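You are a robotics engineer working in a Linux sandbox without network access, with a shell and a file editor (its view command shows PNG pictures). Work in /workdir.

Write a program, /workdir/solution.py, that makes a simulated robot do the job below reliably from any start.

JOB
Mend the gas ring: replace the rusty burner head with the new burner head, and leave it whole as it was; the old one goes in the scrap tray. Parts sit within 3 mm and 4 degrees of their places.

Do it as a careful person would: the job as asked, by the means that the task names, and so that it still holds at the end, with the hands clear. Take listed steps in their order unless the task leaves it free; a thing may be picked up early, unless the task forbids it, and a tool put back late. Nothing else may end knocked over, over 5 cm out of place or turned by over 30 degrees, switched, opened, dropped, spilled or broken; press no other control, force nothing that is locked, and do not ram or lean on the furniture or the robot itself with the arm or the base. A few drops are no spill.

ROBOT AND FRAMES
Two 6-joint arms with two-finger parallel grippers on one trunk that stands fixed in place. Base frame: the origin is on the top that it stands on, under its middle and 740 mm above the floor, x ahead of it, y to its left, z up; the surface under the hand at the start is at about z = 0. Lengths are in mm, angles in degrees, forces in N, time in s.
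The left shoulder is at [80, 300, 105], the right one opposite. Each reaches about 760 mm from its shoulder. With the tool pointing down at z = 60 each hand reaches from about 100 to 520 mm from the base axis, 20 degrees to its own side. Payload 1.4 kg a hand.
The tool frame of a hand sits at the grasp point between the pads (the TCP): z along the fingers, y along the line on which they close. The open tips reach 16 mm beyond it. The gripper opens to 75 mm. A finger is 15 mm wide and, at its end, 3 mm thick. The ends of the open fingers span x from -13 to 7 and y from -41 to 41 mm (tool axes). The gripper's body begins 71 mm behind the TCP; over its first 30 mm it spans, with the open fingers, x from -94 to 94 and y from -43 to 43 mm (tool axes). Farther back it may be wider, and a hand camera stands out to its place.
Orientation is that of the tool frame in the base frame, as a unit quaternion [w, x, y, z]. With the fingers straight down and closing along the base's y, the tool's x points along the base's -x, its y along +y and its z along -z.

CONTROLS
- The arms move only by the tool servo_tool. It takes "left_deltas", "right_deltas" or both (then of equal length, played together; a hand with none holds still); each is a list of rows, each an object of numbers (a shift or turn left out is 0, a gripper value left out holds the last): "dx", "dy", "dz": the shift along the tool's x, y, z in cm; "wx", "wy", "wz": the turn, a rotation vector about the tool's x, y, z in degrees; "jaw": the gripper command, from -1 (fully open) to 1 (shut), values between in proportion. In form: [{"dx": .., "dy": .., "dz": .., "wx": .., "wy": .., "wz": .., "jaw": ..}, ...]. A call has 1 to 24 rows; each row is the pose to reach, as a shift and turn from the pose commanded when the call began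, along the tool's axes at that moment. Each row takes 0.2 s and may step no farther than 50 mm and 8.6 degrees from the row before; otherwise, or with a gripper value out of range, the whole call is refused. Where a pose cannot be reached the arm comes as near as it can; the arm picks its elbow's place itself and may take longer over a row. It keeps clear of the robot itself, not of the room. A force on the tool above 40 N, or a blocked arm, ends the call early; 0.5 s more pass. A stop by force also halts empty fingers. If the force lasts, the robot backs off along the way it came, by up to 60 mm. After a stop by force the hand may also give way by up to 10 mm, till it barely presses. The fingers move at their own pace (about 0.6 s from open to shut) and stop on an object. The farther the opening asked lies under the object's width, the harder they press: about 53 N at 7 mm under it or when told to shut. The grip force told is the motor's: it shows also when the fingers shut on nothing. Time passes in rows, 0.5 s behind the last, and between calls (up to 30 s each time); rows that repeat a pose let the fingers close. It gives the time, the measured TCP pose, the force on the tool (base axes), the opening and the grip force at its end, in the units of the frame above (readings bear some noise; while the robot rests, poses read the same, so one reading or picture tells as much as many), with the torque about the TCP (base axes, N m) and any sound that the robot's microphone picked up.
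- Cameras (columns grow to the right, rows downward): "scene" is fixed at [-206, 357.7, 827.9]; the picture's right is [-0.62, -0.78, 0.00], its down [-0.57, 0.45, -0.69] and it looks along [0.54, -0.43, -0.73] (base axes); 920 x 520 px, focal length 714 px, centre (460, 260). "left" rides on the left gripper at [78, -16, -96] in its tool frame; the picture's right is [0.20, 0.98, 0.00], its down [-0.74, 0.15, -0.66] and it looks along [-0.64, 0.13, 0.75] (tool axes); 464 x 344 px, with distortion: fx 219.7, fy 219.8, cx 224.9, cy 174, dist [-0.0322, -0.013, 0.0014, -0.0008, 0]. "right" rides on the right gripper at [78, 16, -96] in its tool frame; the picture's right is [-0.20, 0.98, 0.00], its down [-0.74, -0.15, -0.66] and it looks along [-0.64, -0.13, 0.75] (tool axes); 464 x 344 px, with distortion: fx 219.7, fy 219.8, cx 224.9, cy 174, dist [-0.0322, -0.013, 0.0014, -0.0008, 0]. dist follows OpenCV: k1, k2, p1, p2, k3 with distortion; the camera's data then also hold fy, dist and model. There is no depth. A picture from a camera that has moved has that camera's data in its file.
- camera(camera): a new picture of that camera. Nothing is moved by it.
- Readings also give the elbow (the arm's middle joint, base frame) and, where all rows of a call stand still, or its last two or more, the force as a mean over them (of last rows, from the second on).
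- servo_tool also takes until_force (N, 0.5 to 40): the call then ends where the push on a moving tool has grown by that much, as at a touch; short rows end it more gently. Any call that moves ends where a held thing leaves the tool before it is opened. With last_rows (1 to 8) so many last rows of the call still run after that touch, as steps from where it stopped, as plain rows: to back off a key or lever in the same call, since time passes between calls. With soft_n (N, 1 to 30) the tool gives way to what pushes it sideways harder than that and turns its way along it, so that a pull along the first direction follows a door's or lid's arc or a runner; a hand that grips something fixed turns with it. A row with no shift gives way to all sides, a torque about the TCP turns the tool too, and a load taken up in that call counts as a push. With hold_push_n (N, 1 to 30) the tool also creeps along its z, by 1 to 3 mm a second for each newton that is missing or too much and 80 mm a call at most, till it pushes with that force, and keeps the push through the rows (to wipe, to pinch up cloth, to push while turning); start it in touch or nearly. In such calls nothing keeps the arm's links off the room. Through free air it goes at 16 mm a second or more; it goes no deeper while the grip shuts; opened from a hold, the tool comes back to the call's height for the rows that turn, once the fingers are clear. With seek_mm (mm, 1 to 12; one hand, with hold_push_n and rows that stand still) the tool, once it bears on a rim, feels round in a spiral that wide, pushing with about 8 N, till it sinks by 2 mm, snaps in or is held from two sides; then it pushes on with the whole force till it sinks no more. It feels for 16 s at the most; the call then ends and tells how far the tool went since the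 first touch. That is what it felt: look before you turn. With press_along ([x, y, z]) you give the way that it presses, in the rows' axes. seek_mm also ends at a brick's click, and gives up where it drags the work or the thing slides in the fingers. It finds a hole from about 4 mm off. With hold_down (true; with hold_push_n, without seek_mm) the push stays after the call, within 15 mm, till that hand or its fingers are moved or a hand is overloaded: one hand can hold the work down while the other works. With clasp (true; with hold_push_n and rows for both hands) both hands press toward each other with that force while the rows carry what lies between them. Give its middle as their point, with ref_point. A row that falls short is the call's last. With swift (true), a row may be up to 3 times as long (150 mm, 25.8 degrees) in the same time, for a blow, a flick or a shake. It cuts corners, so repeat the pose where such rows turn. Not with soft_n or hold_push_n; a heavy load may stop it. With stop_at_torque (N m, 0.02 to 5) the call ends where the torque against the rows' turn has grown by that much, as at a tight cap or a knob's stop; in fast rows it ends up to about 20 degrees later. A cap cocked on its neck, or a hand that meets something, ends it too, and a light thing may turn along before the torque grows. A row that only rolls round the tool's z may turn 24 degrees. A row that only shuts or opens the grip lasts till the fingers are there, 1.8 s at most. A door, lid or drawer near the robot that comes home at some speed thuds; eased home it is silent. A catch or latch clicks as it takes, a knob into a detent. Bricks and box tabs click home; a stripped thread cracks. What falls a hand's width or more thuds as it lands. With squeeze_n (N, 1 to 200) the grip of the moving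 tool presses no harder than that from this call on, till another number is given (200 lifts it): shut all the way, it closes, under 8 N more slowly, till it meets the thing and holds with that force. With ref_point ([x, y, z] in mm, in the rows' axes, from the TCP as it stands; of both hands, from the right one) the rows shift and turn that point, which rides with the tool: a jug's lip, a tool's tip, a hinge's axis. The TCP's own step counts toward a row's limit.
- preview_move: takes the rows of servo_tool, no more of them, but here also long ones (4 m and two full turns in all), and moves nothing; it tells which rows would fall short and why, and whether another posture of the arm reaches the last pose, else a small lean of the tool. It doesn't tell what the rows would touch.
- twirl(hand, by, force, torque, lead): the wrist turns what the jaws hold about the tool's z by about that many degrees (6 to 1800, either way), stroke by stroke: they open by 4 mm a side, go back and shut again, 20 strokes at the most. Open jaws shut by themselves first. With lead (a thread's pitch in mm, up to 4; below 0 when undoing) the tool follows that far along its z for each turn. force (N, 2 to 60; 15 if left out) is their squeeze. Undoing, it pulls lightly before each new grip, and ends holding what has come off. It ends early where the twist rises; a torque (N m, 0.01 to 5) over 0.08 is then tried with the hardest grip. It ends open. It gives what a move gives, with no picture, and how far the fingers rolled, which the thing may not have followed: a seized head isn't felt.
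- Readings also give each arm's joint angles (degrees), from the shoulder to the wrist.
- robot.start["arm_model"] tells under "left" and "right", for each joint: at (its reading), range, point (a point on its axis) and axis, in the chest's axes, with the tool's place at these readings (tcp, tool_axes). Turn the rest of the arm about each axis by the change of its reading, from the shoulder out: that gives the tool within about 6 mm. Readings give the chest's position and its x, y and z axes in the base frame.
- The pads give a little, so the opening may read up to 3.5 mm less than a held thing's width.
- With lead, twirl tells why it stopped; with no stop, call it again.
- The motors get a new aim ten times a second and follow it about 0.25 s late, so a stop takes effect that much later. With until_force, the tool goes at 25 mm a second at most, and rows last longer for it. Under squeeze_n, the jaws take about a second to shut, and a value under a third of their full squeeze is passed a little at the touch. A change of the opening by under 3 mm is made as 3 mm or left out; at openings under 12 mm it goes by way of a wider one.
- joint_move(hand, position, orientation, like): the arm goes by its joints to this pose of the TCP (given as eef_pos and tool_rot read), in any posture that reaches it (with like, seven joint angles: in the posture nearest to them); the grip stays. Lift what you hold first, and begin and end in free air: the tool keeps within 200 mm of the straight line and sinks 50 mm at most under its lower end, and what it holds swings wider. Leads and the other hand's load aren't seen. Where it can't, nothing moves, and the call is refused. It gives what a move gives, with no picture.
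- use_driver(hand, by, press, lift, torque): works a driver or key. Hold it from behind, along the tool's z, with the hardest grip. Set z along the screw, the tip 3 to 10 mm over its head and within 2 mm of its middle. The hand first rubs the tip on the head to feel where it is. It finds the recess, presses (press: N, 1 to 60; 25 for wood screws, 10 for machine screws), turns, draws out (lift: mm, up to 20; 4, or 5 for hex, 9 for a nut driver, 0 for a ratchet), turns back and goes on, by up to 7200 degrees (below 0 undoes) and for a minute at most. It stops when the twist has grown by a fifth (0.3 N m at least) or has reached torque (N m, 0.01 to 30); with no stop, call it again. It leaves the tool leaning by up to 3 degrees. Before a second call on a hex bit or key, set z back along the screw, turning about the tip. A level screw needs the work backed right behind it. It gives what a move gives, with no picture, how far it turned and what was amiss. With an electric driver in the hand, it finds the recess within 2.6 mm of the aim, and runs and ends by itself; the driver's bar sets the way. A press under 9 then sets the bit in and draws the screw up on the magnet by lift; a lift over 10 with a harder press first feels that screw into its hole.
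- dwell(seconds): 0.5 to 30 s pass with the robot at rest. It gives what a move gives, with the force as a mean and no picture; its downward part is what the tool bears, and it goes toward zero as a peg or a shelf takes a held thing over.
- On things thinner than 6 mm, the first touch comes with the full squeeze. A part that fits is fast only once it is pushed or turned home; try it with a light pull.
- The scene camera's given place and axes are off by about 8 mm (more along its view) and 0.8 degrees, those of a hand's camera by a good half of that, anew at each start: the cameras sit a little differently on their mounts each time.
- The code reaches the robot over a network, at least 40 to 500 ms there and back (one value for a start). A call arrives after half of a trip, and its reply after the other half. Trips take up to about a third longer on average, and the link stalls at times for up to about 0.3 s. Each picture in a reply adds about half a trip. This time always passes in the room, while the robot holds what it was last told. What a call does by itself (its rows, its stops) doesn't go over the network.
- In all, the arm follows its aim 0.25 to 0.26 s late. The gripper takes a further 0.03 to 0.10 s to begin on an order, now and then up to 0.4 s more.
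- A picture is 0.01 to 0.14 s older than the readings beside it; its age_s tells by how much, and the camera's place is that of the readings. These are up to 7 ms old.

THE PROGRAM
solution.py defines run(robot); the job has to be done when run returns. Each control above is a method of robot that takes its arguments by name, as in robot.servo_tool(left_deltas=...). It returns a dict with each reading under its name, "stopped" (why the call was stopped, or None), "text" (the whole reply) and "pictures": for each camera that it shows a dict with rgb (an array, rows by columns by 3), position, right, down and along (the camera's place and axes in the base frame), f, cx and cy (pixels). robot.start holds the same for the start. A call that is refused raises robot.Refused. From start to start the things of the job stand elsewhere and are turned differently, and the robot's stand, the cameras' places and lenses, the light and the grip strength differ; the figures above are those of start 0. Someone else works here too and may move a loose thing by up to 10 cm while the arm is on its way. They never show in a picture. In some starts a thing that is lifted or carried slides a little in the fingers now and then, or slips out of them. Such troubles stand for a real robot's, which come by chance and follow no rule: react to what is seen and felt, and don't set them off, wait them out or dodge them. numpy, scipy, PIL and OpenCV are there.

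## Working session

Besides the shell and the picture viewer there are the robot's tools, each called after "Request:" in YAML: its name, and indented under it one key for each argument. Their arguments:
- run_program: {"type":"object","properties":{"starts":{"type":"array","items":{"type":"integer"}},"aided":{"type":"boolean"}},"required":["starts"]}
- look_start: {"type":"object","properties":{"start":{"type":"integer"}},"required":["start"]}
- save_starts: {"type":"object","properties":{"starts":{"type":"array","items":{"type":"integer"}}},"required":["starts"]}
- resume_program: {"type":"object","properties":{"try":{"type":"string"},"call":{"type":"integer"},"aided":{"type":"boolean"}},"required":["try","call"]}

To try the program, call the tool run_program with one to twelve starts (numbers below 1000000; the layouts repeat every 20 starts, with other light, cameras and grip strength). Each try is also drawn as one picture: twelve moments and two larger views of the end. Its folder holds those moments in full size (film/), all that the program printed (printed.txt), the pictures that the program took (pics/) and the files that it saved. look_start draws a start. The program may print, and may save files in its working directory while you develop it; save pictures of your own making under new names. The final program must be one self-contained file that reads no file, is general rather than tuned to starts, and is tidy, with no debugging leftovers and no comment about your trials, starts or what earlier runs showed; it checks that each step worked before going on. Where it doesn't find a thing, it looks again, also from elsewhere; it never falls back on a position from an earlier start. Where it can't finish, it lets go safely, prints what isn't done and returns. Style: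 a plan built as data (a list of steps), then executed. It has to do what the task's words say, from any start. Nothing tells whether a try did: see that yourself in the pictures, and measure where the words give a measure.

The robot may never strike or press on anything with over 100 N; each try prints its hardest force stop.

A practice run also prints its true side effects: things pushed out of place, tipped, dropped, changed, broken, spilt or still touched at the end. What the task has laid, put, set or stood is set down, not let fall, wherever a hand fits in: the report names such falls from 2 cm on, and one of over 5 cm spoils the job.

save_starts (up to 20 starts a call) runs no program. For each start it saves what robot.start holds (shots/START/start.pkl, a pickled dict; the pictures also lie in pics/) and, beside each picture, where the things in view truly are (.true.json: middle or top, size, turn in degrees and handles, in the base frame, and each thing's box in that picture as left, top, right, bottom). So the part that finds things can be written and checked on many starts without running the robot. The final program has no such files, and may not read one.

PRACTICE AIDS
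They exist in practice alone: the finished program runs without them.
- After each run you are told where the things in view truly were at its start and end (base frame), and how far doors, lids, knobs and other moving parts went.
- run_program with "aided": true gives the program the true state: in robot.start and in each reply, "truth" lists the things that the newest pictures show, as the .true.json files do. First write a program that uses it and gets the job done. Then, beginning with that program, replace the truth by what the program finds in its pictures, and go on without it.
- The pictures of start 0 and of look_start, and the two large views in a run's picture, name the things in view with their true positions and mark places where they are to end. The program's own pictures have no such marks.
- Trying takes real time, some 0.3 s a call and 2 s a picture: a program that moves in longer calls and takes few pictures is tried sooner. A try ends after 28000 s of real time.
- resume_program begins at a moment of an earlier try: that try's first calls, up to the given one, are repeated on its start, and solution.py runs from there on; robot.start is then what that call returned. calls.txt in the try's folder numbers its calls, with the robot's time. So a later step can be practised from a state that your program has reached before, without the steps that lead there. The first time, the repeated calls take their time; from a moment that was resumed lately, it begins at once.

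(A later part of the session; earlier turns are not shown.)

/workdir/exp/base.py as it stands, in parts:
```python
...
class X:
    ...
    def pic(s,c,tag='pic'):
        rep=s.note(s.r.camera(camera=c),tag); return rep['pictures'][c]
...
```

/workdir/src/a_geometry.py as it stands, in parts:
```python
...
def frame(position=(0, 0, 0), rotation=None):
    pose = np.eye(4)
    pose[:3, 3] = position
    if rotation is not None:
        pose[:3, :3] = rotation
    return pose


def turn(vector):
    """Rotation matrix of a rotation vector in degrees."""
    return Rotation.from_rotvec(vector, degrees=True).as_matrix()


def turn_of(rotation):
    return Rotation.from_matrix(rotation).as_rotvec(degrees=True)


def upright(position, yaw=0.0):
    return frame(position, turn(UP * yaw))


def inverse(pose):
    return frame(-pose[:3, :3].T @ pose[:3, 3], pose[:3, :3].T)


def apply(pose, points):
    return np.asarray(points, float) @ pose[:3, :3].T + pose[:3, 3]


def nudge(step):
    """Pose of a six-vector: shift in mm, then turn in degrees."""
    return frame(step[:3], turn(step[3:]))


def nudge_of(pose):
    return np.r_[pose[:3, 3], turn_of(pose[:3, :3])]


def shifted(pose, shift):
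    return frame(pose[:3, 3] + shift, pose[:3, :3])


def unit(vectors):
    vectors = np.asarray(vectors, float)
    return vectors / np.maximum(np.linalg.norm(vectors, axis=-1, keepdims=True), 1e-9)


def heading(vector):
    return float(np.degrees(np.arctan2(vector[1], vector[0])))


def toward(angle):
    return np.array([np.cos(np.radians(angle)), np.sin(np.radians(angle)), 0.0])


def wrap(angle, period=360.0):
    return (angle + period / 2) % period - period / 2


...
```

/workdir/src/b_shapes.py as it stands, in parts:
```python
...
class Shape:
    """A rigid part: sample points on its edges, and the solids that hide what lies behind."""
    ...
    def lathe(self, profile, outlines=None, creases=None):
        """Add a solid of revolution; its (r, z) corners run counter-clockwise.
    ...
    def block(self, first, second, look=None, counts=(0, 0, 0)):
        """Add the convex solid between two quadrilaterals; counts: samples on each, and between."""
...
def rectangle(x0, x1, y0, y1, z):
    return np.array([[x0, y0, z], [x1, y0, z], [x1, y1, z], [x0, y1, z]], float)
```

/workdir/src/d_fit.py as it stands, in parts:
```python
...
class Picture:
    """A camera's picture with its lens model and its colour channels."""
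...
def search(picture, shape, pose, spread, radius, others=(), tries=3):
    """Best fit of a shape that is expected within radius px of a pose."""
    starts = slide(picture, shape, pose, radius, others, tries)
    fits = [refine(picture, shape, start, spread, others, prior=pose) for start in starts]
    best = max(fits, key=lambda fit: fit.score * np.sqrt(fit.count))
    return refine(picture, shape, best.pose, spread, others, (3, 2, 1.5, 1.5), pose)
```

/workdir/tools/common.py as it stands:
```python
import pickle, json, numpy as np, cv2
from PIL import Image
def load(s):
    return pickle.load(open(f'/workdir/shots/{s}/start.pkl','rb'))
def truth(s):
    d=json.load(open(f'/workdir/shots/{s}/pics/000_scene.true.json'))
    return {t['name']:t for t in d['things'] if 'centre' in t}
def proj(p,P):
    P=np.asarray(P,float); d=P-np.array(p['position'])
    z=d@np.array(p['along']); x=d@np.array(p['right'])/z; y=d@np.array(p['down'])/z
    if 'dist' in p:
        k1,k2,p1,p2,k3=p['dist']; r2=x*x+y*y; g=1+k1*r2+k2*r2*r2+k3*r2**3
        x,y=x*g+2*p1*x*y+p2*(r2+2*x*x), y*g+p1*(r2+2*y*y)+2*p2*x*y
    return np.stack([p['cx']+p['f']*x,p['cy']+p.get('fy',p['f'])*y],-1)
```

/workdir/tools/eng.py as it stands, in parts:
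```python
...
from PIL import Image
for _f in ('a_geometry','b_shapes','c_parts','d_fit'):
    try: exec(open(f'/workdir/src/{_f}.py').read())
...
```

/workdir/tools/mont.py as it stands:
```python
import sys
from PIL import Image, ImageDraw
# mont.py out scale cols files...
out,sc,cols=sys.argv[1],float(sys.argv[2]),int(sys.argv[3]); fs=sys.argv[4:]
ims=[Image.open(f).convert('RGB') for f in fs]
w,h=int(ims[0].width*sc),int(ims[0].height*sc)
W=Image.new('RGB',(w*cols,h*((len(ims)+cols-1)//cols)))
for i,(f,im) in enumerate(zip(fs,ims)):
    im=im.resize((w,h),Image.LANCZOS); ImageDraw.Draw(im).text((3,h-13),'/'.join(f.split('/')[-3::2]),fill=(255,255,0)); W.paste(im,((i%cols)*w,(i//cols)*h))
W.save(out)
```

View /tmp/a.png

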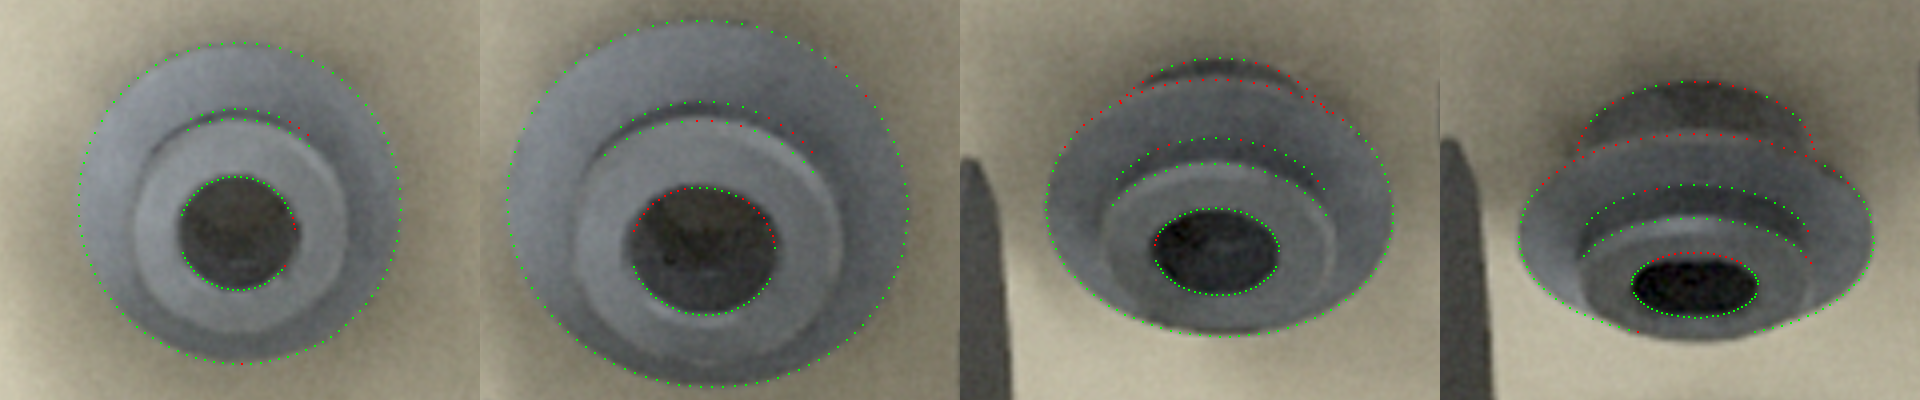

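```bash
cd /workdir; cat > src/c_parts.py <<'E'

# ---------------------------------------------------------------- the parts
# Each has its origin on its axis, at the height of its underside.

def make_support():
    shape = Shape().lathe([(80, 0), (90, 0), (90, 7), (80, 7)], {1: DARK, 2: DARK})
    for angle in (45, 135, 225, 315):
        spin = turn(UP * angle).T
        inner, outer = ([(r, -2.2, 49), (r, 2.2, 49), (r, 2.2, 62), (r, -2.2, 62)] @ spin for r in (31.4, 94.9))
        shape.block(inner, outer, DARK, (3, 3, 18))
        foot, top = (rectangle(83.8, 94.9, -2.2, 2.2, z) @ spin for z in (7, 49))
        shape.block(foot, top, DARK, (0, 0, 12))
    return shape


def make_stove():
    shape = Shape().block(rectangle(-119, 119, -109, 109, 6), rectangle(-119, 119, -109, 109, 57.5), PALE, (0, 40, 0))
    return shape.lathe([(0, 58), (100.3, 58), (100.3, 60.5), (0, 60.5)], {1: ANY, 2: ANY})


def make_head(look):
    profile = [(12.7, 0), (26, 0), (26, 22), (36, 22), (36, 24), (24, 24), (24, 32), (12.7, 32)]
    return Shape().lathe(profile, {1: look, 3: look, 4: look, 7: PALE}, {5: ANY, 6: ANY, 7: ANY})


def make_ring():
    profile = [(24.8, 0), (40, 0), (39.5, 10), (37.1, 15), (24.8, 15)]
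    return Shape().lathe(profile, {1: BRASS, 2: BRASS, 3: BRASS, 4: BRASS}, {4: ANY})


def make_cap():
    profile = [(0, 0), (11, 0), (11, 7), (19, 7), (19, 19), (0, 22)]
    return Shape().lathe(profile, {3: DARK, 4: DARK})


def make_fingers(gap):
    """The fingertips as the hand's camera sees them, in the tool's frame."""
    def section(side, z, thickness, back_z):
        front, back = (side * (gap / 2 - 0.28 + 0.048 * (16 - v)) for v in (z, back_z))
        x = -3.8 - 0.887 * (16 - back_z)
        return [(x, back, back_z), (6, front, z), (6, front + side * thickness, z), (x, back + side * thickness, back_z)]

    shape = Shape()
    for side in (-1, 1):
        knee = section(side, -10.7, 6.58, -10.7)
        shape.block(section(side, 16, 3.04, 14.5), knee, DARK, (3, 0, 10))
        shape.block(knee, section(side, -28.8, 13.2, -28.8), DARK, (0, 0, 18))
    return shape


def make_hand(gap):
    """A hull round the fingers and the gripper's body, for what they hide."""
    shape = Shape().block(rectangle(-60, 22, -90, 90, -62), rectangle(-60, 22, -90, 90, -100))
    for side in (-1, 1):
        inner = side * (gap / 2 - 1.2)
        tip, knee, root = (rectangle(-5 - 0.887 * (16 - z), 7, inner, inner + side * thickness, z)
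                           for z, thickness in ((17, 5), (-10, 10), (-66, 38)))
        shape.block(tip, knee).block(knee, root)
    return shape


def joined(*members):
    """One shape out of (shape, height) pairs on a common axis."""
    whole = Shape()
    for shape, height in members:
        whole.edges = np.vstack([whole.edges, shape.edges + np.eye(16)[2] * height])
        whole.blocks += [(normals, offsets + normals[:, 2] * height, dark) for normals, offsets, dark in shape.blocks]
        whole.lathes += [(inside, low + height, high + height, *rest) for inside, low, high, *rest in shape.lathes]
    return whole

E
cat > src/e_arm.py <<'E'

# ---------------------------------------------------------------- the arms

class Failure(Exception):
    """A step did not work."""


def hand_down(yaw, lean=0.0, roll=0.0):
    """Fingers down, facing that way and leaning forward by lean."""
    return Rotation.from_euler("ZYX", [yaw, -lean, roll], degrees=True).as_matrix() @ np.diag([-1.0, 1.0, -1.0])


class Arm:
    """One arm. Its poses are true ones: the readings, corrected by what its camera has seen."""

    def __init__(self, robot, side, readings):
        self.robot, self.side, self.readings = robot, side, readings
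        model = robot.start["arm_model"][side]
        chest = np.array(robot.start["chest position"])
        self.used = np.linalg.norm(model["axis"], axis=1) > 0.5
        self.zero, self.limits = np.array(model["at"])[self.used], np.array(model["range"])[self.used]
        self.pivots = np.array(model["point"])[self.used] + chest
        self.axes = unit(np.array(model["axis"])[self.used])
        self.tool = frame(model["tcp"] + chest, Rotation.from_matrix(np.transpose(model["tool_axes"])).as_matrix())
        self.base = self.pivots[0] * [1, 1, 0]
        # Six joint offsets, then a nudge of the tool; and their covariance.
        self.error = np.zeros(12)
        self.doubt = np.diag(np.square([1.5, 1.0, 1.0, 2.0, 2.0, 2.0, 2.5, 2.5, 2.5, 1.0, 1.0, 1.0]))
        self.mount = inverse(self.told_pose()) @ Picture(robot.start["pictures"][side]).told

    # -- readings

    def read(self, name):
        return self.readings[f"{self.side}_{name}"]

    def joints(self):
        return np.array(self.read("joint angles"))[self.used]

    def told_pose(self):
        return frame(self.read("eef_pos"), Rotation.from_quat(np.roll(self.read("tool_rot"), -1)).as_matrix())

    def pose(self, error=None):
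        error = self.error if error is None else error
        return self._bent(self.told_pose(), self.joints(), error[:6]) @ nudge(error[6:])

    def bearing(self, point):
        return heading(np.asarray(point)[:2] - self.base[:2])

    # -- kinematics

    def _chain(self, joints):
        """The tool's pose at these joint angles, and its rates (mm and degrees per degree)."""
        link, pivots, axes = np.eye(4), [], []
        for pivot, axis, spin in zip(self.pivots, self.axes, turn(self.axes * (joints - self.zero)[:, None])):
            pivots.append(apply(link, pivot))
            axes.append(link[:3, :3] @ axis)
            link = link @ frame(pivot - spin @ pivot, spin)
        pose = link @ self.tool
        return pose, np.hstack([np.radians(np.cross(axes, pose[:3, 3] - pivots)), axes]).T

    def _bent(self, pose, joints, offsets):
        change = self._chain(joints)[1] @ offsets
        return frame(pose[:3, 3] + change[:3], turn(change[3:]) @ pose[:3, :3])

    def _solve(self, goal):
        """Joint angles that give a pose, limits aside; None if it is out of reach."""
        joints, scale = self.zero.copy(), np.array([1, 1, 1, 3, 3, 3])
        for _ in range(40):
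            pose, rates = self._chain(joints)
            miss = scale * np.r_[goal[:3, 3] - pose[:3, 3], turn_of(goal[:3, :3] @ pose[:3, :3].T)]
            if np.linalg.norm(miss) < 0.3:
                return joints
            rates = rates * scale[:, None]
            step = np.linalg.solve(rates.T @ rates + 0.02 * np.eye(6), rates.T @ miss)
            joints += step * min(1, 25 / np.abs(step).max())
        return None

    def _to_told(self, goal):
        goal = goal @ inverse(nudge(self.error[6:]))
        joints = self._solve(goal)
        return self._bent(goal, self.joints() if joints is None else joints, -self.error[:6])

    def slack(self, goal):
        """Degrees that the tightest joint has left at a pose; below zero it cannot be reached."""
        joints = self._solve(self._to_told(goal))
        if joints is None:
            return -90.0
        return float(np.minimum(joints - self.limits[:, 0], self.limits[:, 1] - joints).min())

    # -- motion

    def _servo(self, rows, **options):
        reply = self.robot.servo_tool(**{f"{self.side}_deltas": rows}, **options)
        self.readings.update(reply)
        return reply["stopped"]

    def travel(self, *goals, pace=25.0, **options):
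        """Go through poses in straight lines, pace mm a row; returns why it stopped early, if it did."""
        path = [self.told_pose()]
        for goal in map(self._to_told, goals):
            start = path[-1]
            whole = nudge_of(inverse(start) @ goal)
            count = int(max(np.linalg.norm(whole[:3]) / pace, np.linalg.norm(whole[3:]) / 6)) + 1
            path += [start @ nudge(whole * (i + 1) / count) for i in range(count)]
        origin, path = path[0], path[1:]
        while path:
            steps = [nudge_of(inverse(origin) @ pose) / [10, 10, 10, 1, 1, 1] for pose in path[:24]]
            stopped = self._servo([dict(zip(("dx", "dy", "dz", "wx", "wy", "wz"), map(float, s))) for s in steps], **options)
            if stopped:
                return stopped
            origin, path = path[:24][-1], path[24:]
        return None

    def settle(self, goal, within=0.6, tries=4):
        """Creep onto a pose against the joints' friction; returns the distance left."""
        for attempt in range(tries + 1):
            miss = nudge_of(inverse(self.pose()) @ goal)
            left = max(np.linalg.norm(miss[:3]), np.linalg.norm(miss[3:]))
            if left <= within or attempt == tries or self.travel(goal, pace=8):
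                return left

    def jaws(self, gap, **options):
        """Ask for an opening; returns the one reached."""
        self._servo([{"jaw": float(np.clip(1 - gap / 37.6, -1, 1))}] * 2, **options)
        return self.read("finger_gap")

    # -- sight

    def snap(self):
        return Picture(self.robot.camera(camera=self.side)["pictures"][self.side])

    def camera(self):
        return self.pose() @ self.mount

    def hand_in_view(self):
        return make_hand(self.read("finger_gap")), inverse(self.mount)

    def calibrate(self, picture):
        """Find how the camera sits on the hand from the fingers in its picture."""
        fingers = make_fingers(self.read("finger_gap"))
        fit = search(picture, fingers, inverse(self.mount), [4, 4, 4, 0.3, 0.3, 0.3], 22)
        if fit.score > 0.7:
            self.mount = inverse(fit.pose)
        return fit.score > 0.7

    def learn(self, fit, expected):
        """Correct the arm by the fit of a thing that stands upright at a known height; returns its pose."""
        self.doubt[6:, 6:] += np.diag(np.square([0.6, 0.6, 0.6, 0.2, 0.2, 0.2]))
        seen = self.camera() @ fit.pose
        start = np.r_[self.error, seen[:2, 3], heading(seen[:3, 0])]

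        def standing(state):
            return upright([*state[12:14], expected[2, 3]], state[14])

        def miss(state):
            return nudge_of(inverse(self.pose(state[:12]) @ self.mount @ fit.pose) @ standing(state))

        floor = np.diag(np.square([0.1, 0.1, 0.2, 0.1, 0.1, 0.1]))
        trust = np.linalg.inv(9 * np.linalg.inv(fit.weight + 1e-4 * np.eye(6)) + floor)
        prior = 1e-4 * np.eye(15)
        prior[:12, :12] = np.linalg.inv(self.doubt)
        rates = np.column_stack([(miss(start + 0.01 * axis) - miss(start)) / 0.01 for axis in np.eye(15)])
        covariance = np.linalg.inv(prior + rates.T @ trust @ rates)
        state = start
        for _ in range(2):
            state = state - covariance @ (rates.T @ trust @ miss(state) + prior @ (state - start))
        self.error, self.doubt = state[:12], covariance[:12, :12]
        return standing(state)

E
cat > exp/x.py <<'E'
import pickle
LOG=[]
np.set_printoptions(precision=1,suppress=True,linewidth=200)
OUT=open('log.txt','w')
def say(*a): print(*a,file=OUT,flush=True)
class Rec:
    def __init__(s,r): s.r=r; s.start=r.start; s.Refused=r.Refused; s.truth=r.start.get('truth'); s.n=0; s.tag='pic'; LOG.append(('start',dict(r.start)))
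    def __getattr__(s,k):
        def f(**kw):
            rep=getattr(s.r,k)(**kw); s.n+=1; LOG.append((s.tag if k=='camera' else k,rep)); s.truth=rep.get('truth',s.truth); return rep
        return f
    def T(s,name): return [t for t in s.truth if t['name']==name and 'centre' in t][0]
    def P(s,name):
        t=s.T(name); return upright([*t['centre'][:2],t['foot_top_z'][0]],t['yaw'])
    def show(s,name):
        t=s.T(name); say('   truth',name,t['centre'],t['yaw'],'tilt',t['tilt'],t['foot_top_z'])
def st(a,tag,goal=None):
    p=a.pose(); say(f'[{a.robot.n}]',tag,p[:3,3],'miss' if goal is not None else '',(np.r_[p[:3,3]-goal[:3,3],turn_of(p[:3,:3]@goal[:3,:3].T)] if goal is not None else ''),'F',a.read('force'),a.read('wrist_torque'),'gap',a.read('finger_gap'),a.read('grip_force'),a.readings.get('stopped'))
def look(a,shape,pose,radius=30,spread=(20,20,8,3,3,3),tag='pic',extra=()):
    a.robot.tag=tag; pic=a.snap(); c=inverse(a.camera())
    f=search(pic,shape,c@pose,spread,radius,[a.hand_in_view(),*extra]); p=a.learn(f,pose)
    say(f'[{a.robot.n}] look',tag,'%.2f'%f.score,f.count,p[:3,3],'%.1f'%heading(p[:3,0]),'resid',nudge_of(inverse(p)@a.camera()@f.pose)); return p
def run(robot):
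    try: main(Rec(robot))
    finally: pickle.dump(LOG,open('log.pkl','wb'))
E
cat > tools/mk.sh <<'E'
#!/bin/bash
# experiment build: mk.sh exp/file.py
cd /workdir; cat src/[a-e]_*.py exp/x.py $1 > solution.py; python -m py_compile solution.py
E
chmod +x tools/mk.sh; sed -i "s/'c_parts','d_fit')/'c_parts','d_fit','e_arm')/" tools/eng.py
cat > exp/e1.py <<'E'
def main(r):
    rd=dict(r.start); a=Arm(r,'left',rd); say(a.calibrate(Picture(r.start['pictures']['left'])))
    S=upright([*r.T('flame ring')['centre'][:2],0],r.T('flame ring')['yaw']); c=S[:3,3]; b=a.bearing(c)
    whole=joined((make_stove(),0),(make_support(),62),(make_ring(),86),(make_cap(),88))
    a.travel(frame(a.pose()[:3,3]+[-30,0,55],hand_down(0,15)),frame(c-50*toward(b)+170*UP,hand_down(b,10)))
    S=look(a,whole,S,40,(20,20,20,6,6,6)); c=S[:3,3]
    yaw=b+wrap(heading(S[:3,0])+45-b,90)
    G=frame(c-42*toward(yaw)+UP*122,hand_down(yaw,10)); a.jaws(26)
    a.travel(shifted(G,UP*30)); S=look(a,whole,S,8); c=S[:3,3]; yaw=b+wrap(heading(S[:3,0])+45-b,90)
    G=frame(c-42*toward(yaw)+UP*122,hand_down(yaw,10)); a.settle(shifted(G,UP*25)); st(a,'above',shifted(G,UP*25))
    a.travel(G,pace=8); st(a,'down',G); a.settle(G); st(a,'settled',G); look(a,whole,S,4)
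    a.jaws(0); st(a,'shut',G); look(a,whole,S,4)
    for z in (5,15,40,65):
        a.travel(shifted(G,UP*z),pace=8); st(a,'lift',shifted(G,UP*z)); a.snap(); r.show('pan support')
    r.camera(camera='scene')
    spot=np.array([300,390,0.]); yaw2=a.bearing(spot)+yaw-b
    G2=frame(spot-42*toward(yaw2)+UP*60,hand_down(yaw2,10)); say('slack',a.slack(shifted(G,UP*65)))
    a.travel(shifted(G2,UP*125)); a.snap(); r.show('pan support'); a.travel(shifted(G2,UP*20)); st(a,'over',G2); a.snap(); r.show('pan support')
    for z in range(9,-10,-3):
        a.travel(shifted(a.pose(),-UP*3.5)); st(a,'lower',G2)
    a.snap(); r.show('pan support'); a.jaws(26); st(a,'open',G2); a.snap(); r.show('pan support'); a.travel(shifted(G2,UP*40)); a.snap(); a.travel(shifted(G2,UP*100))
    a.jaws(50)
    whole=joined((make_stove(),0),(make_ring(),86),(make_cap(),88))
    a.travel(frame(c-20*toward(b)+145*UP,hand_down(b,3))); S=look(a,whole,S,12,tag='nosupport'); c=S[:3,3]
    G=frame(c+UP*118,hand_down(b,3)); a.settle(shifted(G,UP*15)); S=look(a,whole,S,6,tag='nosupport'); c=S[:3,3]; G=frame(c+UP*118,hand_down(b,3))
    a.travel(G,pace=8); a.settle(G); st(a,'at cap',G); look(a,whole,S,4,tag='nosupport'); a.jaws(0); st(a,'shut',G); a.snap()
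    for z in (5,15,30):
        a.travel(shifted(G,UP*z),pace=8); st(a,'lift',shifted(G,UP*z)); a.snap(); r.show('burner cap')
    spot=np.array([170,230,0.]); G2=frame(spot+UP*30,hand_down(a.bearing(spot),3))
    a.travel(shifted(G2,UP*115),shifted(G2,UP*15)); a.snap(); r.show('burner cap')
    say(a.travel(shifted(G2,-UP*10),until_force=6)); st(a,'touch',G2); say(rd['text']); a.snap(); r.show('burner cap'); a.jaws(55); st(a,'open',G2); a.snap()
    a.travel(shifted(G2,UP*30)); a.snap(); r.show('burner cap'); a.travel(shifted(G2,UP*115))
    whole=joined((make_stove(),0),(make_ring(),86))
    a.travel(frame(c-20*toward(b)+145*UP,hand_down(b,3))); S=look(a,whole,S,12,tag='nocap')
E
tools/mk.sh exp/e1.py
```

```text
(no output)
```

Request:
run_program:
  starts: [1]
  aided: true

```text
start 1: the program ran to its end; ended at 67 s after 74 calls; force stops 0; side effects: none; picture: runs/004_start1/film.png
truly, at the start (base frame, mm): gas ring middle [336.0, 72.0, 39.0], turned -60.0 degrees; new burner head middle [267.0, -199.0, 17.0], turned 33.0 degrees; flame ring middle [326.0, 66.0, 94.0], turned -60.0 degrees; burner cap middle [326.0, 66.0, 99.0], turned -60.0 degrees; pan support middle [326.0, 66.0, 93.0], turned -60.0 degrees; rusty burner head middle [326.0, 66.0, 79.0], turned -60.0 degrees; scrap tray top [450.0, -299.0, 4.0], turned -117.0 degrees; scrap tray middle [450.0, -299.0, 16.0], turned -117.0 degrees; leaflet middle [632.0, 132.0, 133.0], turned -88.0 degrees; gas ring knob middle [254.0, -45.0, 34.0], turned to 0.0 degrees (shut 0.0, open 90.0)
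truly, at the end (base frame, mm): gas ring middle [336.0, 72.0, 39.0], turned -60.0 degrees; new burner head middle [267.0, -199.0, 17.0], turned 33.0 degrees; flame ring middle [326.0, 66.0, 94.0], turned -60.0 degrees; burner cap middle [213.0, 195.0, 11.0], turned 143.0 degrees; pan support middle [305.0, 392.0, 31.0], turned 2.0 degrees; rusty burner head middle [326.0, 66.0, 79.0], turned -60.0 degrees; scrap tray top [450.0, -299.0, 4.0], turned -117.0 degrees; scrap tray middle [450.0, -299.0, 16.0], turned -117.0 degrees; gas ring knob middle [254.0, -45.0, 34.0], turned to 0.0 degrees (shut 0.0, open 90.0); leaflet middle [632.0, 132.0, 133.0], turned -88.0 degrees
truly, parts that move: gas ring knob turns from 0 (shut) to 90 (open) degrees: 0 at the start, 0 to 0 on the way, 0 at the end
```

```bash
cd /workdir; cat runs/004_start1/log.txt | cut -c1-210; ls runs/004_start1/pics | grep png | tr '\n' ' '
```

```text
True
[2] look pic 0.82 642 [322.6  61.    0. ] -61.8 resid [-0.  0.  0.  0.  0.  0.]
[5] look pic 0.79 575 [322.8  60.2   0. ] -61.8 resid [-0.  -0.   0.1 -0.   0.   0. ]
[9] above [282.9  72.2 147.8] miss [ 0.4 -0.2  0.8 -0.   0.   0. ] F [-0.4, -0.4, 1.2] [0.0, 0.01, 0.0] gap 26.2 0.0 None
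[10] down [282.7  72.9 119.9] miss [ 0.1  0.5 -2.1  0.1  0.2 -0.1] F [0.1, -0.1, 0.1] [0.01, 0.01, 0.02] gap 26.2 0.1 None
[14] settled [283.4  73.3 122.4] miss [ 0.8  1.   0.4 -0.1 -0.3  0. ] F [1.0, -1.2, 2.2] [-0.03, -0.02, 0.02] gap 26.2 0.1 None
[15] look pic 0.75 526 [322.9  60.9   0. ] -61.7 resid [ 0.2  0.1  0.1  0.1 -0.1 -0. ]
[16] shut [281.9  73.2 122. ] miss [-0.6  0.8  0.   0.1 -0.  -0.3] F [1.0, 0.5, 0.2] [-0.08, 0.04, 0.0] gap 4.6 58.0 None
[17] look pic 0.74 495 [322.2  61.    0. ] -62.2 resid [ 0.1  0.1 -0.   0.  -0.1 -0. ]
[18] lift [281.1  73.5 123.7] miss [-1.4  1.1 -3.3  0.7  0.4 -0.4] F [-0.1, 1.0, -1.1] [-0.02, -0.03, 0.03] gap 4.6 57.3 None
   truth pan support [325.0, 67.0, 94.0] -60.0 tilt 1 [62.0, 126.0]
[20] lift [281.4  73.4 134.1] miss [-1.2  1.1 -2.9  0.6  0.8  0.2] F [1.5, -1.8, -2.5] [0.06, 0.12, -0.02] gap 4.6 57.7 None
   truth pan support [324.0, 67.0, 104.0] -60.0 tilt 1 [71.0, 137.0]
[22] lift [282.   72.9 161.7] miss [-0.6  0.6 -0.3 -0.   0.3  0. ] F [0.0, 0.8, -4.0] [0.02, 0.12, 0.0] gap 4.6 58.0 None
   truth pan support [325.0, 66.0, 132.0] -60.0 tilt 0 [100.0, 163.0]
[24] lift [282.5  71.9 187.4] miss [-0.  -0.5  0.4 -0.1 -0.2  0. ] F [1.6, -1.5, -1.4] [0.06, 0.14, -0.02] gap 4.6 58.2 None
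   truth pan support [327.0, 66.0, 158.0] -60.0 tilt 0 [126.0, 189.0]
slack 5.329776783414999
   truth pan support [299.0, 390.0, 150.0] 2.0 tilt 2 [115.0, 184.0]
[29] over [271.6 359.4  83.1] miss [ 1.3 -0.9 23.1 -0.6 -0.2 -0.2] F [-0.3, 0.7, -2.5] [-0.09, 0.13, 0.0] gap 4.6 58.3 None
   truth pan support [304.0, 391.0, 55.0] 2.0 tilt 2 [20.0, 89.0]
[31] lower [272.6 359.3  80.4] miss [ 2.2 -1.  20.4 -0.6 -0.2 -0.1] F [0.6, -0.2, -2.8] [-0.11, 0.09, 0.0] gap 4.6 58.1 None
[32] lower [272.7 358.7  76.6] miss [ 2.4 -1.6 16.6 -0.6 -0.2 -0.2] F [-0.4, -0.4, -2.9] [-0.08, 0.09, 0.01] gap 4.6 57.9 None
[33] lower [272.7 358.5  73.3] miss [ 2.4 -1.7 13.3 -0.6 -0.2 -0.1] F [0.1, 0.6, -1.6] [-0.07, 0.08, 0.01] gap 4.6 58.3 None
[34] lower [272.6 358.9  69.6] miss [ 2.2 -1.3  9.6 -0.6 -0.2 -0.1] F [-0.9, -0.3, -1.9] [-0.11, 0.08, 0.04] gap 4.6 58.1 None
[35] lower [271.6 358.7  66.4] miss [ 1.2 -1.5  6.4 -0.6 -0.2 -0.1] F [0.2, 0.3, -2.5] [-0.11, 0.07, 0.02] gap 4.6 58.2 None
[36] lower [272.7 359.4  62.4] miss [ 2.4 -0.8  2.4 -0.5 -0.3 -0. ] F [0.2, -0.2, -2.1] [-0.1, 0.11, 0.05] gap 4.6 58.5 None
[37] lower [272.9 358.8  61.3] miss [ 2.6 -1.4  1.3 -0.4 -0.4 -0.1] F [0.8, -1.1, 0.7] [0.06, 0.21, 0.05] gap 4.6 58.0 None
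   truth pan support [305.0, 391.0, 33.0] 2.0 tilt 1 [-1.0, 67.0]
[39] open [274.5 359.5  61.4] miss [ 4.1 -0.7  1.4 -0.3 -0.7 -0.1] F [-0.4, 0.2, -0.7] [0.04, 0.05, 0.03] gap 25.6 0.2 None
   truth pan support [305.0, 392.0, 31.0] 2.0 tilt 0 [0.0, 62.0]
[46] look nosupport 0.75 396 [320.6  61.3   0. ] -62.3 resid [-0.1  0.  -0.1  0.   0.1 -0. ]
[49] look nosupport 0.76 385 [321.   61.7   0. ] -62.2 resid [ 0.1  0.  -0.   0.  -0.1  0. ]
[54] at cap [321.2  61.7 116.8] miss [ 0.2 -0.1 -1.2 -0.   0.1  0.1] F [1.2, -0.8, 1.5] [-0.02, 0.02, 0.01] gap 49.8 0.0 None
[55] look nosupport 0.77 361 [321.5  62.    0. ] -62.0 resid [ 0.   0.   0.   0.  -0.1  0. ]
[56] shut [321.2  62.3 117.8] miss [ 0.2  0.5 -0.2  0.4 -0.  -0. ] F [0.2, 0.4, -0.2] [0.04, 0.0, -0.01] gap 36.5 58.3 None
[58] lift [320.8  62.2 119.9] miss [-0.2  0.4 -3.1  0.   0.1  0.1] F [-0.9, -0.6, -0.6] [0.04, 0.02, -0.03] gap 36.5 57.7 None
   truth burner cap [326.0, 66.0, 101.0] -60.0 tilt 0 [90.0, 112.0]
[60] lift [320.1  61.7 133.2] miss [-0.9 -0.1  0.2 -0.2 -0.1 -0. ] F [-1.3, 1.7, -2.2] [-0.03, -0.01, 0.03] gap 36.5 57.8 None
   truth burner cap [325.0, 66.0, 115.0] -60.0 tilt 0 [104.0, 126.0]
[62] lift [320.8  61.8 148.7] miss [-0.2  0.   0.7 -0.2 -0.2 -0. ] F [-0.5, 0.7, -1.2] [0.01, 0.02, 0.01] gap 36.5 57.9 None
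   truth burner cap [326.0, 66.0, 130.0] -60.0 tilt 1 [119.0, 142.0]
   truth burner cap [175.0, 232.0, 63.0] -51.0 tilt 1 [52.0, 74.0]
None
[66] touch [171.4 230.1  82.4] miss [ 1.4  0.1 52.4  0.3 -0.  -0.3] F [-0.8, 0.4, -0.3] [0.01, -0.02, 0.02] gap 36.5 58.4 None
clock: 60.8
left_eef_pos: [176.6, 232.0, 84.3]
left_tool_rot: [0.037, 0.279, 0.959, 0.006]
left_force: [-0.8, 0.4, -0.3]
left_wrist_torque: [0.01, -0.02, 0.02]
left_finger_gap: 36.5
left_grip_force: 58.4
left_joint angles: [32.5, -24.5, 0.0, 132.4, 68.1, 91.8, 0.0]
left_elbow: [-14.9, 348.1, 345.0]
left hand out of reach, approached as far as the arm can: row 1 (row 1: the arm would meet the robot's body; short by 22.0 mm and 0.0 degrees)
right_eef_pos: [398.2, -296.4, 118.8]
right_tool_rot: [-0.015, -0.002, 1.0, 0.002]
right_force: [0.0, 0.3, -0.3]
right_wrist_torque: [0.01, 0.0, 0.03]
right_finger_gap: 75.0
right_grip_force: 0.0
right_joint angles: [0.4, 26.4, 0.0, 73.6, 81.6, 89.7, 0.2]
right_elbow: [196.9, -299.0, 341.1]
left joints allow a turn about the tool's z of: [0.0, -130.0]
chest position: [-0.2, -0.2, 105.1]
chest axes: [[1.0, 0.0, 0.0], [0.0, 1.0, 0.0], [0.0, 0.0, 1.0]]
   truth burner cap [175.0, 232.0, 63.0] -51.0 tilt 1 [52.0, 74.0]
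[68] open [171.3 230.   82.7] miss [ 1.3  0.  52.7  0.2 -0.2 -0.3] F [0.9, -0.8, 0.8] [0.0, 0.01, -0.01] gap 54.6 0.0 None
   truth burner cap [213.0, 195.0, 11.0] 143.0 tilt 180 [0.0, 22.0]
[74] look nocap 0.83 343 [320.5  61.4   0. ] -62.2 resid [-0.  -0.  -0.1 -0.   0.  -0. ]
000_left.png 000_right.png 000_scene.png 002_left.png 006_left.png 017_left.png 020_left.png 022_left.png 024_left.png 026_left.png 029_left.png 030_scene.png 032_left.png 034_left.png 044_left.png 046_left.png 048_left.png 053_left.png 057_left.png 064_left.png 066_left.png 068_left.png 070_left.png 073_left.png 075_left.png 077_left.png 080_left.png 082_left.png 085_left.png 
```

```bash
cd /workdir
cd runs/004_start1/pics; python /workdir/tools/mont.py /tmp/a.png 1.0 4 020_left.png 024_left.png 026_left.png 044_left.png 053_left.png 057_left.png 066_left.png 068_left.png 070_left.png 073_left.png 082_left.png 085_left.png
```

```text
(no output)
```

View /tmp/a.png

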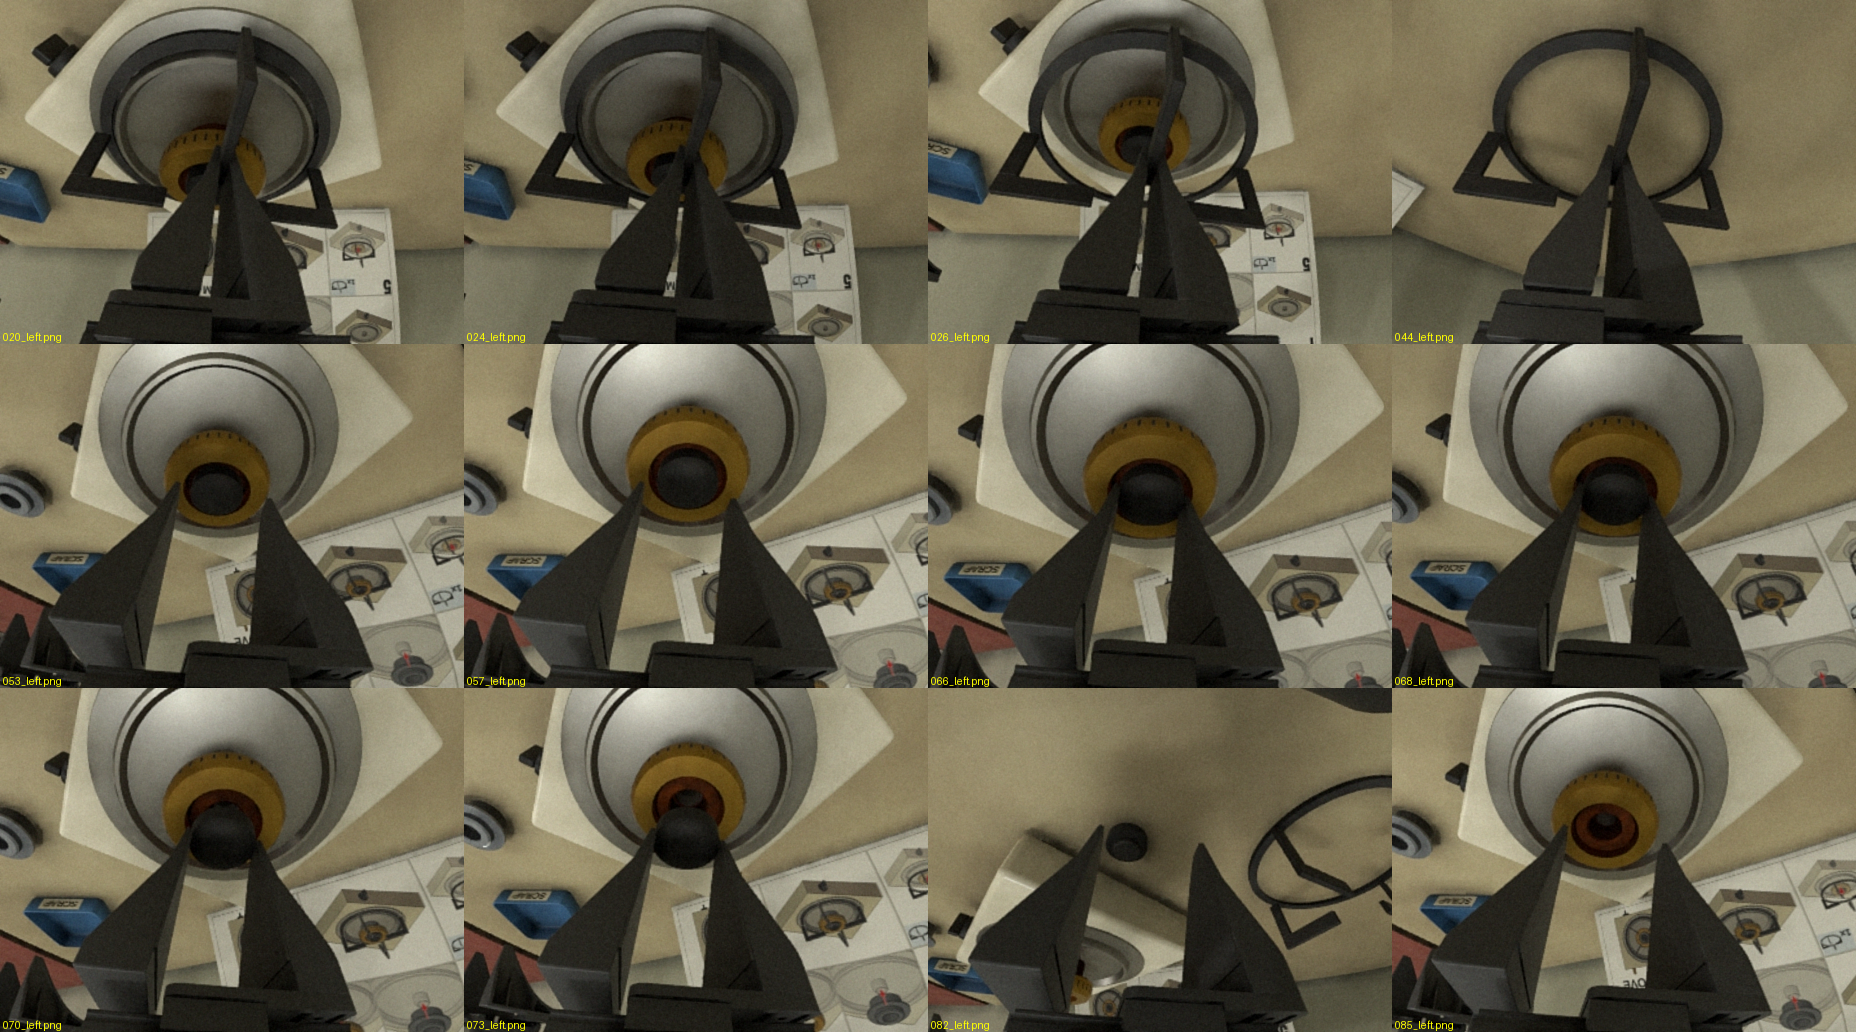

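```bash
cd /workdir; python - <<'E'
import pickle
d=pickle.load(open('shots/1/start.pkl','rb'))
open('exp/s1.py','w').write("ARM_MODEL=%r\n"%d['arm_model']+'''
def resumed(r,side):
    rep=r.dwell(seconds=0.5); rd=dict(rep); pic=r.camera(camera=side)
    r.start={**rep,'arm_model':ARM_MODEL,'pictures':pic['pictures']}
    a=Arm(r,side,rd); a.jaws(75); say('calibrated',a.calibrate(a.snap())); return a,rd
''')
E
cat exp/s1.py > exp/e2.py; cat >> exp/e2.py <<'E'
def main(r):
    a,rd=resumed(r,'left')
    S=upright([326,66,0],-60); whole=joined((make_stove(),0),(make_ring(),86))
    S=look(a,whole,S,30,(20,20,20,6,6,6),tag='nocap'); c=S[:3,3]; b=a.bearing(c)
    def attempt(name,off,z,gap0,gap1,roll=0):
        nonlocal S
        say('=====',name)
        a.jaws(gap0)
        for h in (20,10):
            G=frame(S[:3,3]+off*toward(b+90)+UP*z,hand_down(b,0,roll))@frame([0,0,-16])
            a.settle(shifted(G,UP*h),tries=2); S=look(a,whole,S,6,tag='nocap')
        G=frame(S[:3,3]+off*toward(b+90)+UP*z,hand_down(b,0,roll))@frame([0,0,-16])
        a.travel(G,pace=4); st(a,'down',G); a.settle(G,tries=2); st(a,'at ring',G)
        a.jaws(gap1); st(a,'shut',G); r.tag='held'; a.snap(); r.show('flame ring')
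        for h in (6,15,30):
            a.travel(shifted(G,UP*h),pace=5); st(a,'lift',shifted(G,UP*h)); a.snap(); r.show('flame ring')
        r.dwell(seconds=5); a.snap(); r.show('flame ring')
        a.settle(shifted(G,UP*14)); a.travel(shifted(G,-UP*1),pace=3); st(a,'back',G); a.snap(); r.show('flame ring'); a.jaws(gap0); a.travel(shifted(G,UP*20)); a.snap(); r.show('flame ring')
    attempt('wall',32,95.3,28,0)
    attempt('inside',0,95.3,30,60)
E
tools/mk.sh exp/e2.py
```

```text
(no output)
```

Request:
resume_program:
  try: "004_start1"
  call: 74
  aided: true

```text
start 1: the program ran to its end; ended at 128 s after 57 calls; force stops 0; side effects: none; picture: runs/005_start1/film.png
truly, at the start (base frame, mm): gas ring middle [336.0, 72.0, 39.0], turned -60.0 degrees; new burner head middle [267.0, -199.0, 17.0], turned 33.0 degrees; flame ring middle [326.0, 66.0, 94.0], turned -60.0 degrees; burner cap middle [326.0, 66.0, 99.0], turned -60.0 degrees; pan support middle [326.0, 66.0, 93.0], turned -60.0 degrees; rusty burner head middle [326.0, 66.0, 79.0], turned -60.0 degrees; scrap tray top [450.0, -299.0, 4.0], turned -117.0 degrees; scrap tray middle [450.0, -299.0, 16.0], turned -117.0 degrees; leaflet middle [632.0, 132.0, 133.0], turned -88.0 degrees; gas ring knob middle [254.0, -45.0, 34.0], turned to 0.0 degrees (shut 0.0, open 90.0)
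truly, at the end (base frame, mm): gas ring middle [336.0, 72.0, 39.0], turned -60.0 degrees; new burner head middle [267.0, -199.0, 17.0], turned 33.0 degrees; flame ring middle [325.0, 67.0, 94.0], turned -60.0 degrees; burner cap middle [213.0, 195.0, 11.0], turned 143.0 degrees; pan support middle [305.0, 392.0, 31.0], turned 2.0 degrees; rusty burner head middle [326.0, 66.0, 79.0], turned -60.0 degrees; scrap tray top [450.0, -299.0, 4.0], turned -117.0 degrees; scrap tray middle [450.0, -299.0, 16.0], turned -117.0 degrees; gas ring knob middle [254.0, -45.0, 34.0], turned to 0.0 degrees (shut 0.0, open 90.0); leaflet middle [632.0, 132.0, 133.0], turned -88.0 degrees
truly, parts that move: gas ring knob turns from 0 (shut) to 90 (open) degrees: 0 at the start, 0 to 0 on the way, 0 at the end
```

```bash
cd /workdir; cat runs/005_start1/log.txt | cut -c1-190; ls runs/005_start1/pics | grep png | tr '\n' ' '
```

```text
calibrated True
[5] look nocap 0.84 352 [322.2  61.9   0. ] -62.0 resid [0. 0. 0. 0. 0. 0.]
===== wall
[9] look nocap 0.84 307 [322.7  64.4   0. ] -61.7 resid [-0.  0.  0.  0.  0.  0.]
[12] look nocap 0.83 299 [322.1  63.7   0. ] -61.6 resid [ 0.  -0.  -0.1 -0.1  0.  -0. ]
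[13] down [343.1  87.3 111.2] miss [-0.4 -0.1 -0.1  0.2 -0.1 -0.2] F [-1.7, 2.7, -0.9] [-0.02, -0.02, -0.06] gap 28.1 0.1 None
[13] at ring [343.1  87.3 111.2] miss [-0.4 -0.1 -0.1  0.2 -0.1 -0.2] F [-1.7, 2.7, -0.9] [-0.02, -0.02, -0.06] gap 28.1 0.1 None
[14] shut [344.   86.4 111.3] miss [ 0.5 -1.   0.  -0.1 -0.2 -0.2] F [-0.1, 0.3, -0.3] [0.06, 0.0, -0.01] gap 15.1 57.9 None
   truth flame ring [327.0, 67.0, 94.0] -60.0 tilt 0 [86.0, 101.0]
[16] lift [343.5  87.  115.7] miss [-0.1 -0.4 -1.6 -0.1 -0.2 -0.1] F [0.2, 1.7, -2.6] [0.03, -0.01, 0.01] gap 15.1 57.5 None
   truth flame ring [327.0, 67.0, 98.0] -60.0 tilt 0 [90.0, 106.0]
[18] lift [343.7  87.7 125.8] miss [ 0.2  0.4 -0.5 -0.1 -0.1  0. ] F [-0.8, 0.8, -1.4] [0.0, -0.02, 0.0] gap 15.1 57.6 None
   truth flame ring [326.0, 67.0, 108.0] -60.0 tilt 0 [100.0, 116.0]
[20] lift [343.6  87.5 140.6] miss [ 0.1  0.1 -0.7 -0.  -0.   0. ] F [-0.7, 0.3, -2.6] [0.0, -0.05, 0.0] gap 15.1 58.5 None
   truth flame ring [327.0, 67.0, 123.0] -60.0 tilt 0 [115.0, 130.0]
   truth flame ring [327.0, 67.0, 123.0] -60.0 tilt 0 [115.0, 130.0]
[27] back [343.   87.8 113.1] miss [-0.5  0.4  1.8 -0.2 -0.2 -0.1] F [0.6, -1.1, -1.6] [0.03, -0.04, -0.01] gap 15.1 58.4 None
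   truth flame ring [325.0, 67.0, 95.0] -60.0 tilt 0 [87.0, 103.0]
   truth flame ring [325.0, 67.0, 94.0] -60.0 tilt 0 [86.0, 101.0]
===== inside
[35] look nocap 0.83 301 [321.1  63.6   0. ] -61.8 resid [ 0.3  0.   0.  -0.1 -0.3  0.1]
[38] look nocap 0.83 292 [321.3  63.5   0. ] -61.8 resid [ 0.2  0.1  0.1  0.1 -0.2  0.1]
[39] down [321.4  63.3 111.5] miss [ 0.  -0.2  0.2 -0.  -0.1 -0.2] F [0.5, -1.2, -0.3] [0.0, -0.05, 0.01] gap 31.1 0.0 None
[39] at ring [321.4  63.3 111.5] miss [ 0.  -0.2  0.2 -0.  -0.1 -0.2] F [0.5, -1.2, -0.3] [0.0, -0.05, 0.01] gap 31.1 0.0 None
[40] shut [321.3  63.5 111.7] miss [-0.1 -0.   0.4  0.   0.  -0. ] F [0.1, 0.2, -1.1] [0.0, -0.03, 0.0] gap 40.5 0.0 None
   truth flame ring [325.0, 67.0, 94.0] -60.0 tilt 0 [86.0, 101.0]
[42] lift [321.7  62.3 113.6] miss [ 0.3 -1.2 -3.7 -0.  -0.1 -0.2] F [-1.2, -0.2, -2.2] [-0.03, -0.01, -0.02] gap 40.5 0.1 None
   truth flame ring [326.0, 66.0, 95.0] -60.0 tilt 0 [88.0, 103.0]
[44] lift [321.3  64.2 126.6] miss [ 0.   0.7  0.3  0.   0.  -0. ] F [0.0, 0.0, -1.2] [-0.01, -0.03, 0.03] gap 40.5 0.1 None
   truth flame ring [325.0, 67.0, 108.0] -60.0 tilt 0 [100.0, 115.0]
[46] lift [320.7  63.2 140.9] miss [-0.6 -0.3 -0.4 -0.1 -0.  -0.2] F [-0.5, 0.5, -1.6] [0.04, 0.0, 0.0] gap 40.5 0.0 None
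   truth flame ring [326.0, 67.0, 123.0] -60.0 tilt 0 [115.0, 130.0]
   truth flame ring [326.0, 67.0, 123.0] -60.0 tilt 0 [115.0, 130.0]
[53] back [320.9  62.3 112. ] miss [-0.5 -1.2  0.7 -0.1 -0.2  0.1] F [0.8, -1.2, 0.8] [0.06, 0.02, 0.02] gap 40.7 0.1 None
   truth flame ring [325.0, 67.0, 94.0] -60.0 tilt 0 [86.0, 101.0]
   truth flame ring [325.0, 67.0, 94.0] -60.0 tilt 0 [86.0, 101.0]
086_left.png 089_left.png 091_left.png 092_left.png 097_left.png 100_left.png 104_left.png 106_left.png 108_left.png 111_left.png 114_left.png 119_left.png 123_left.png 127_left.png 131_left.png 135_left.png 137_left.png 139_left.png 141_left.png 144_left.png 149_left.png 153_left.png 
```

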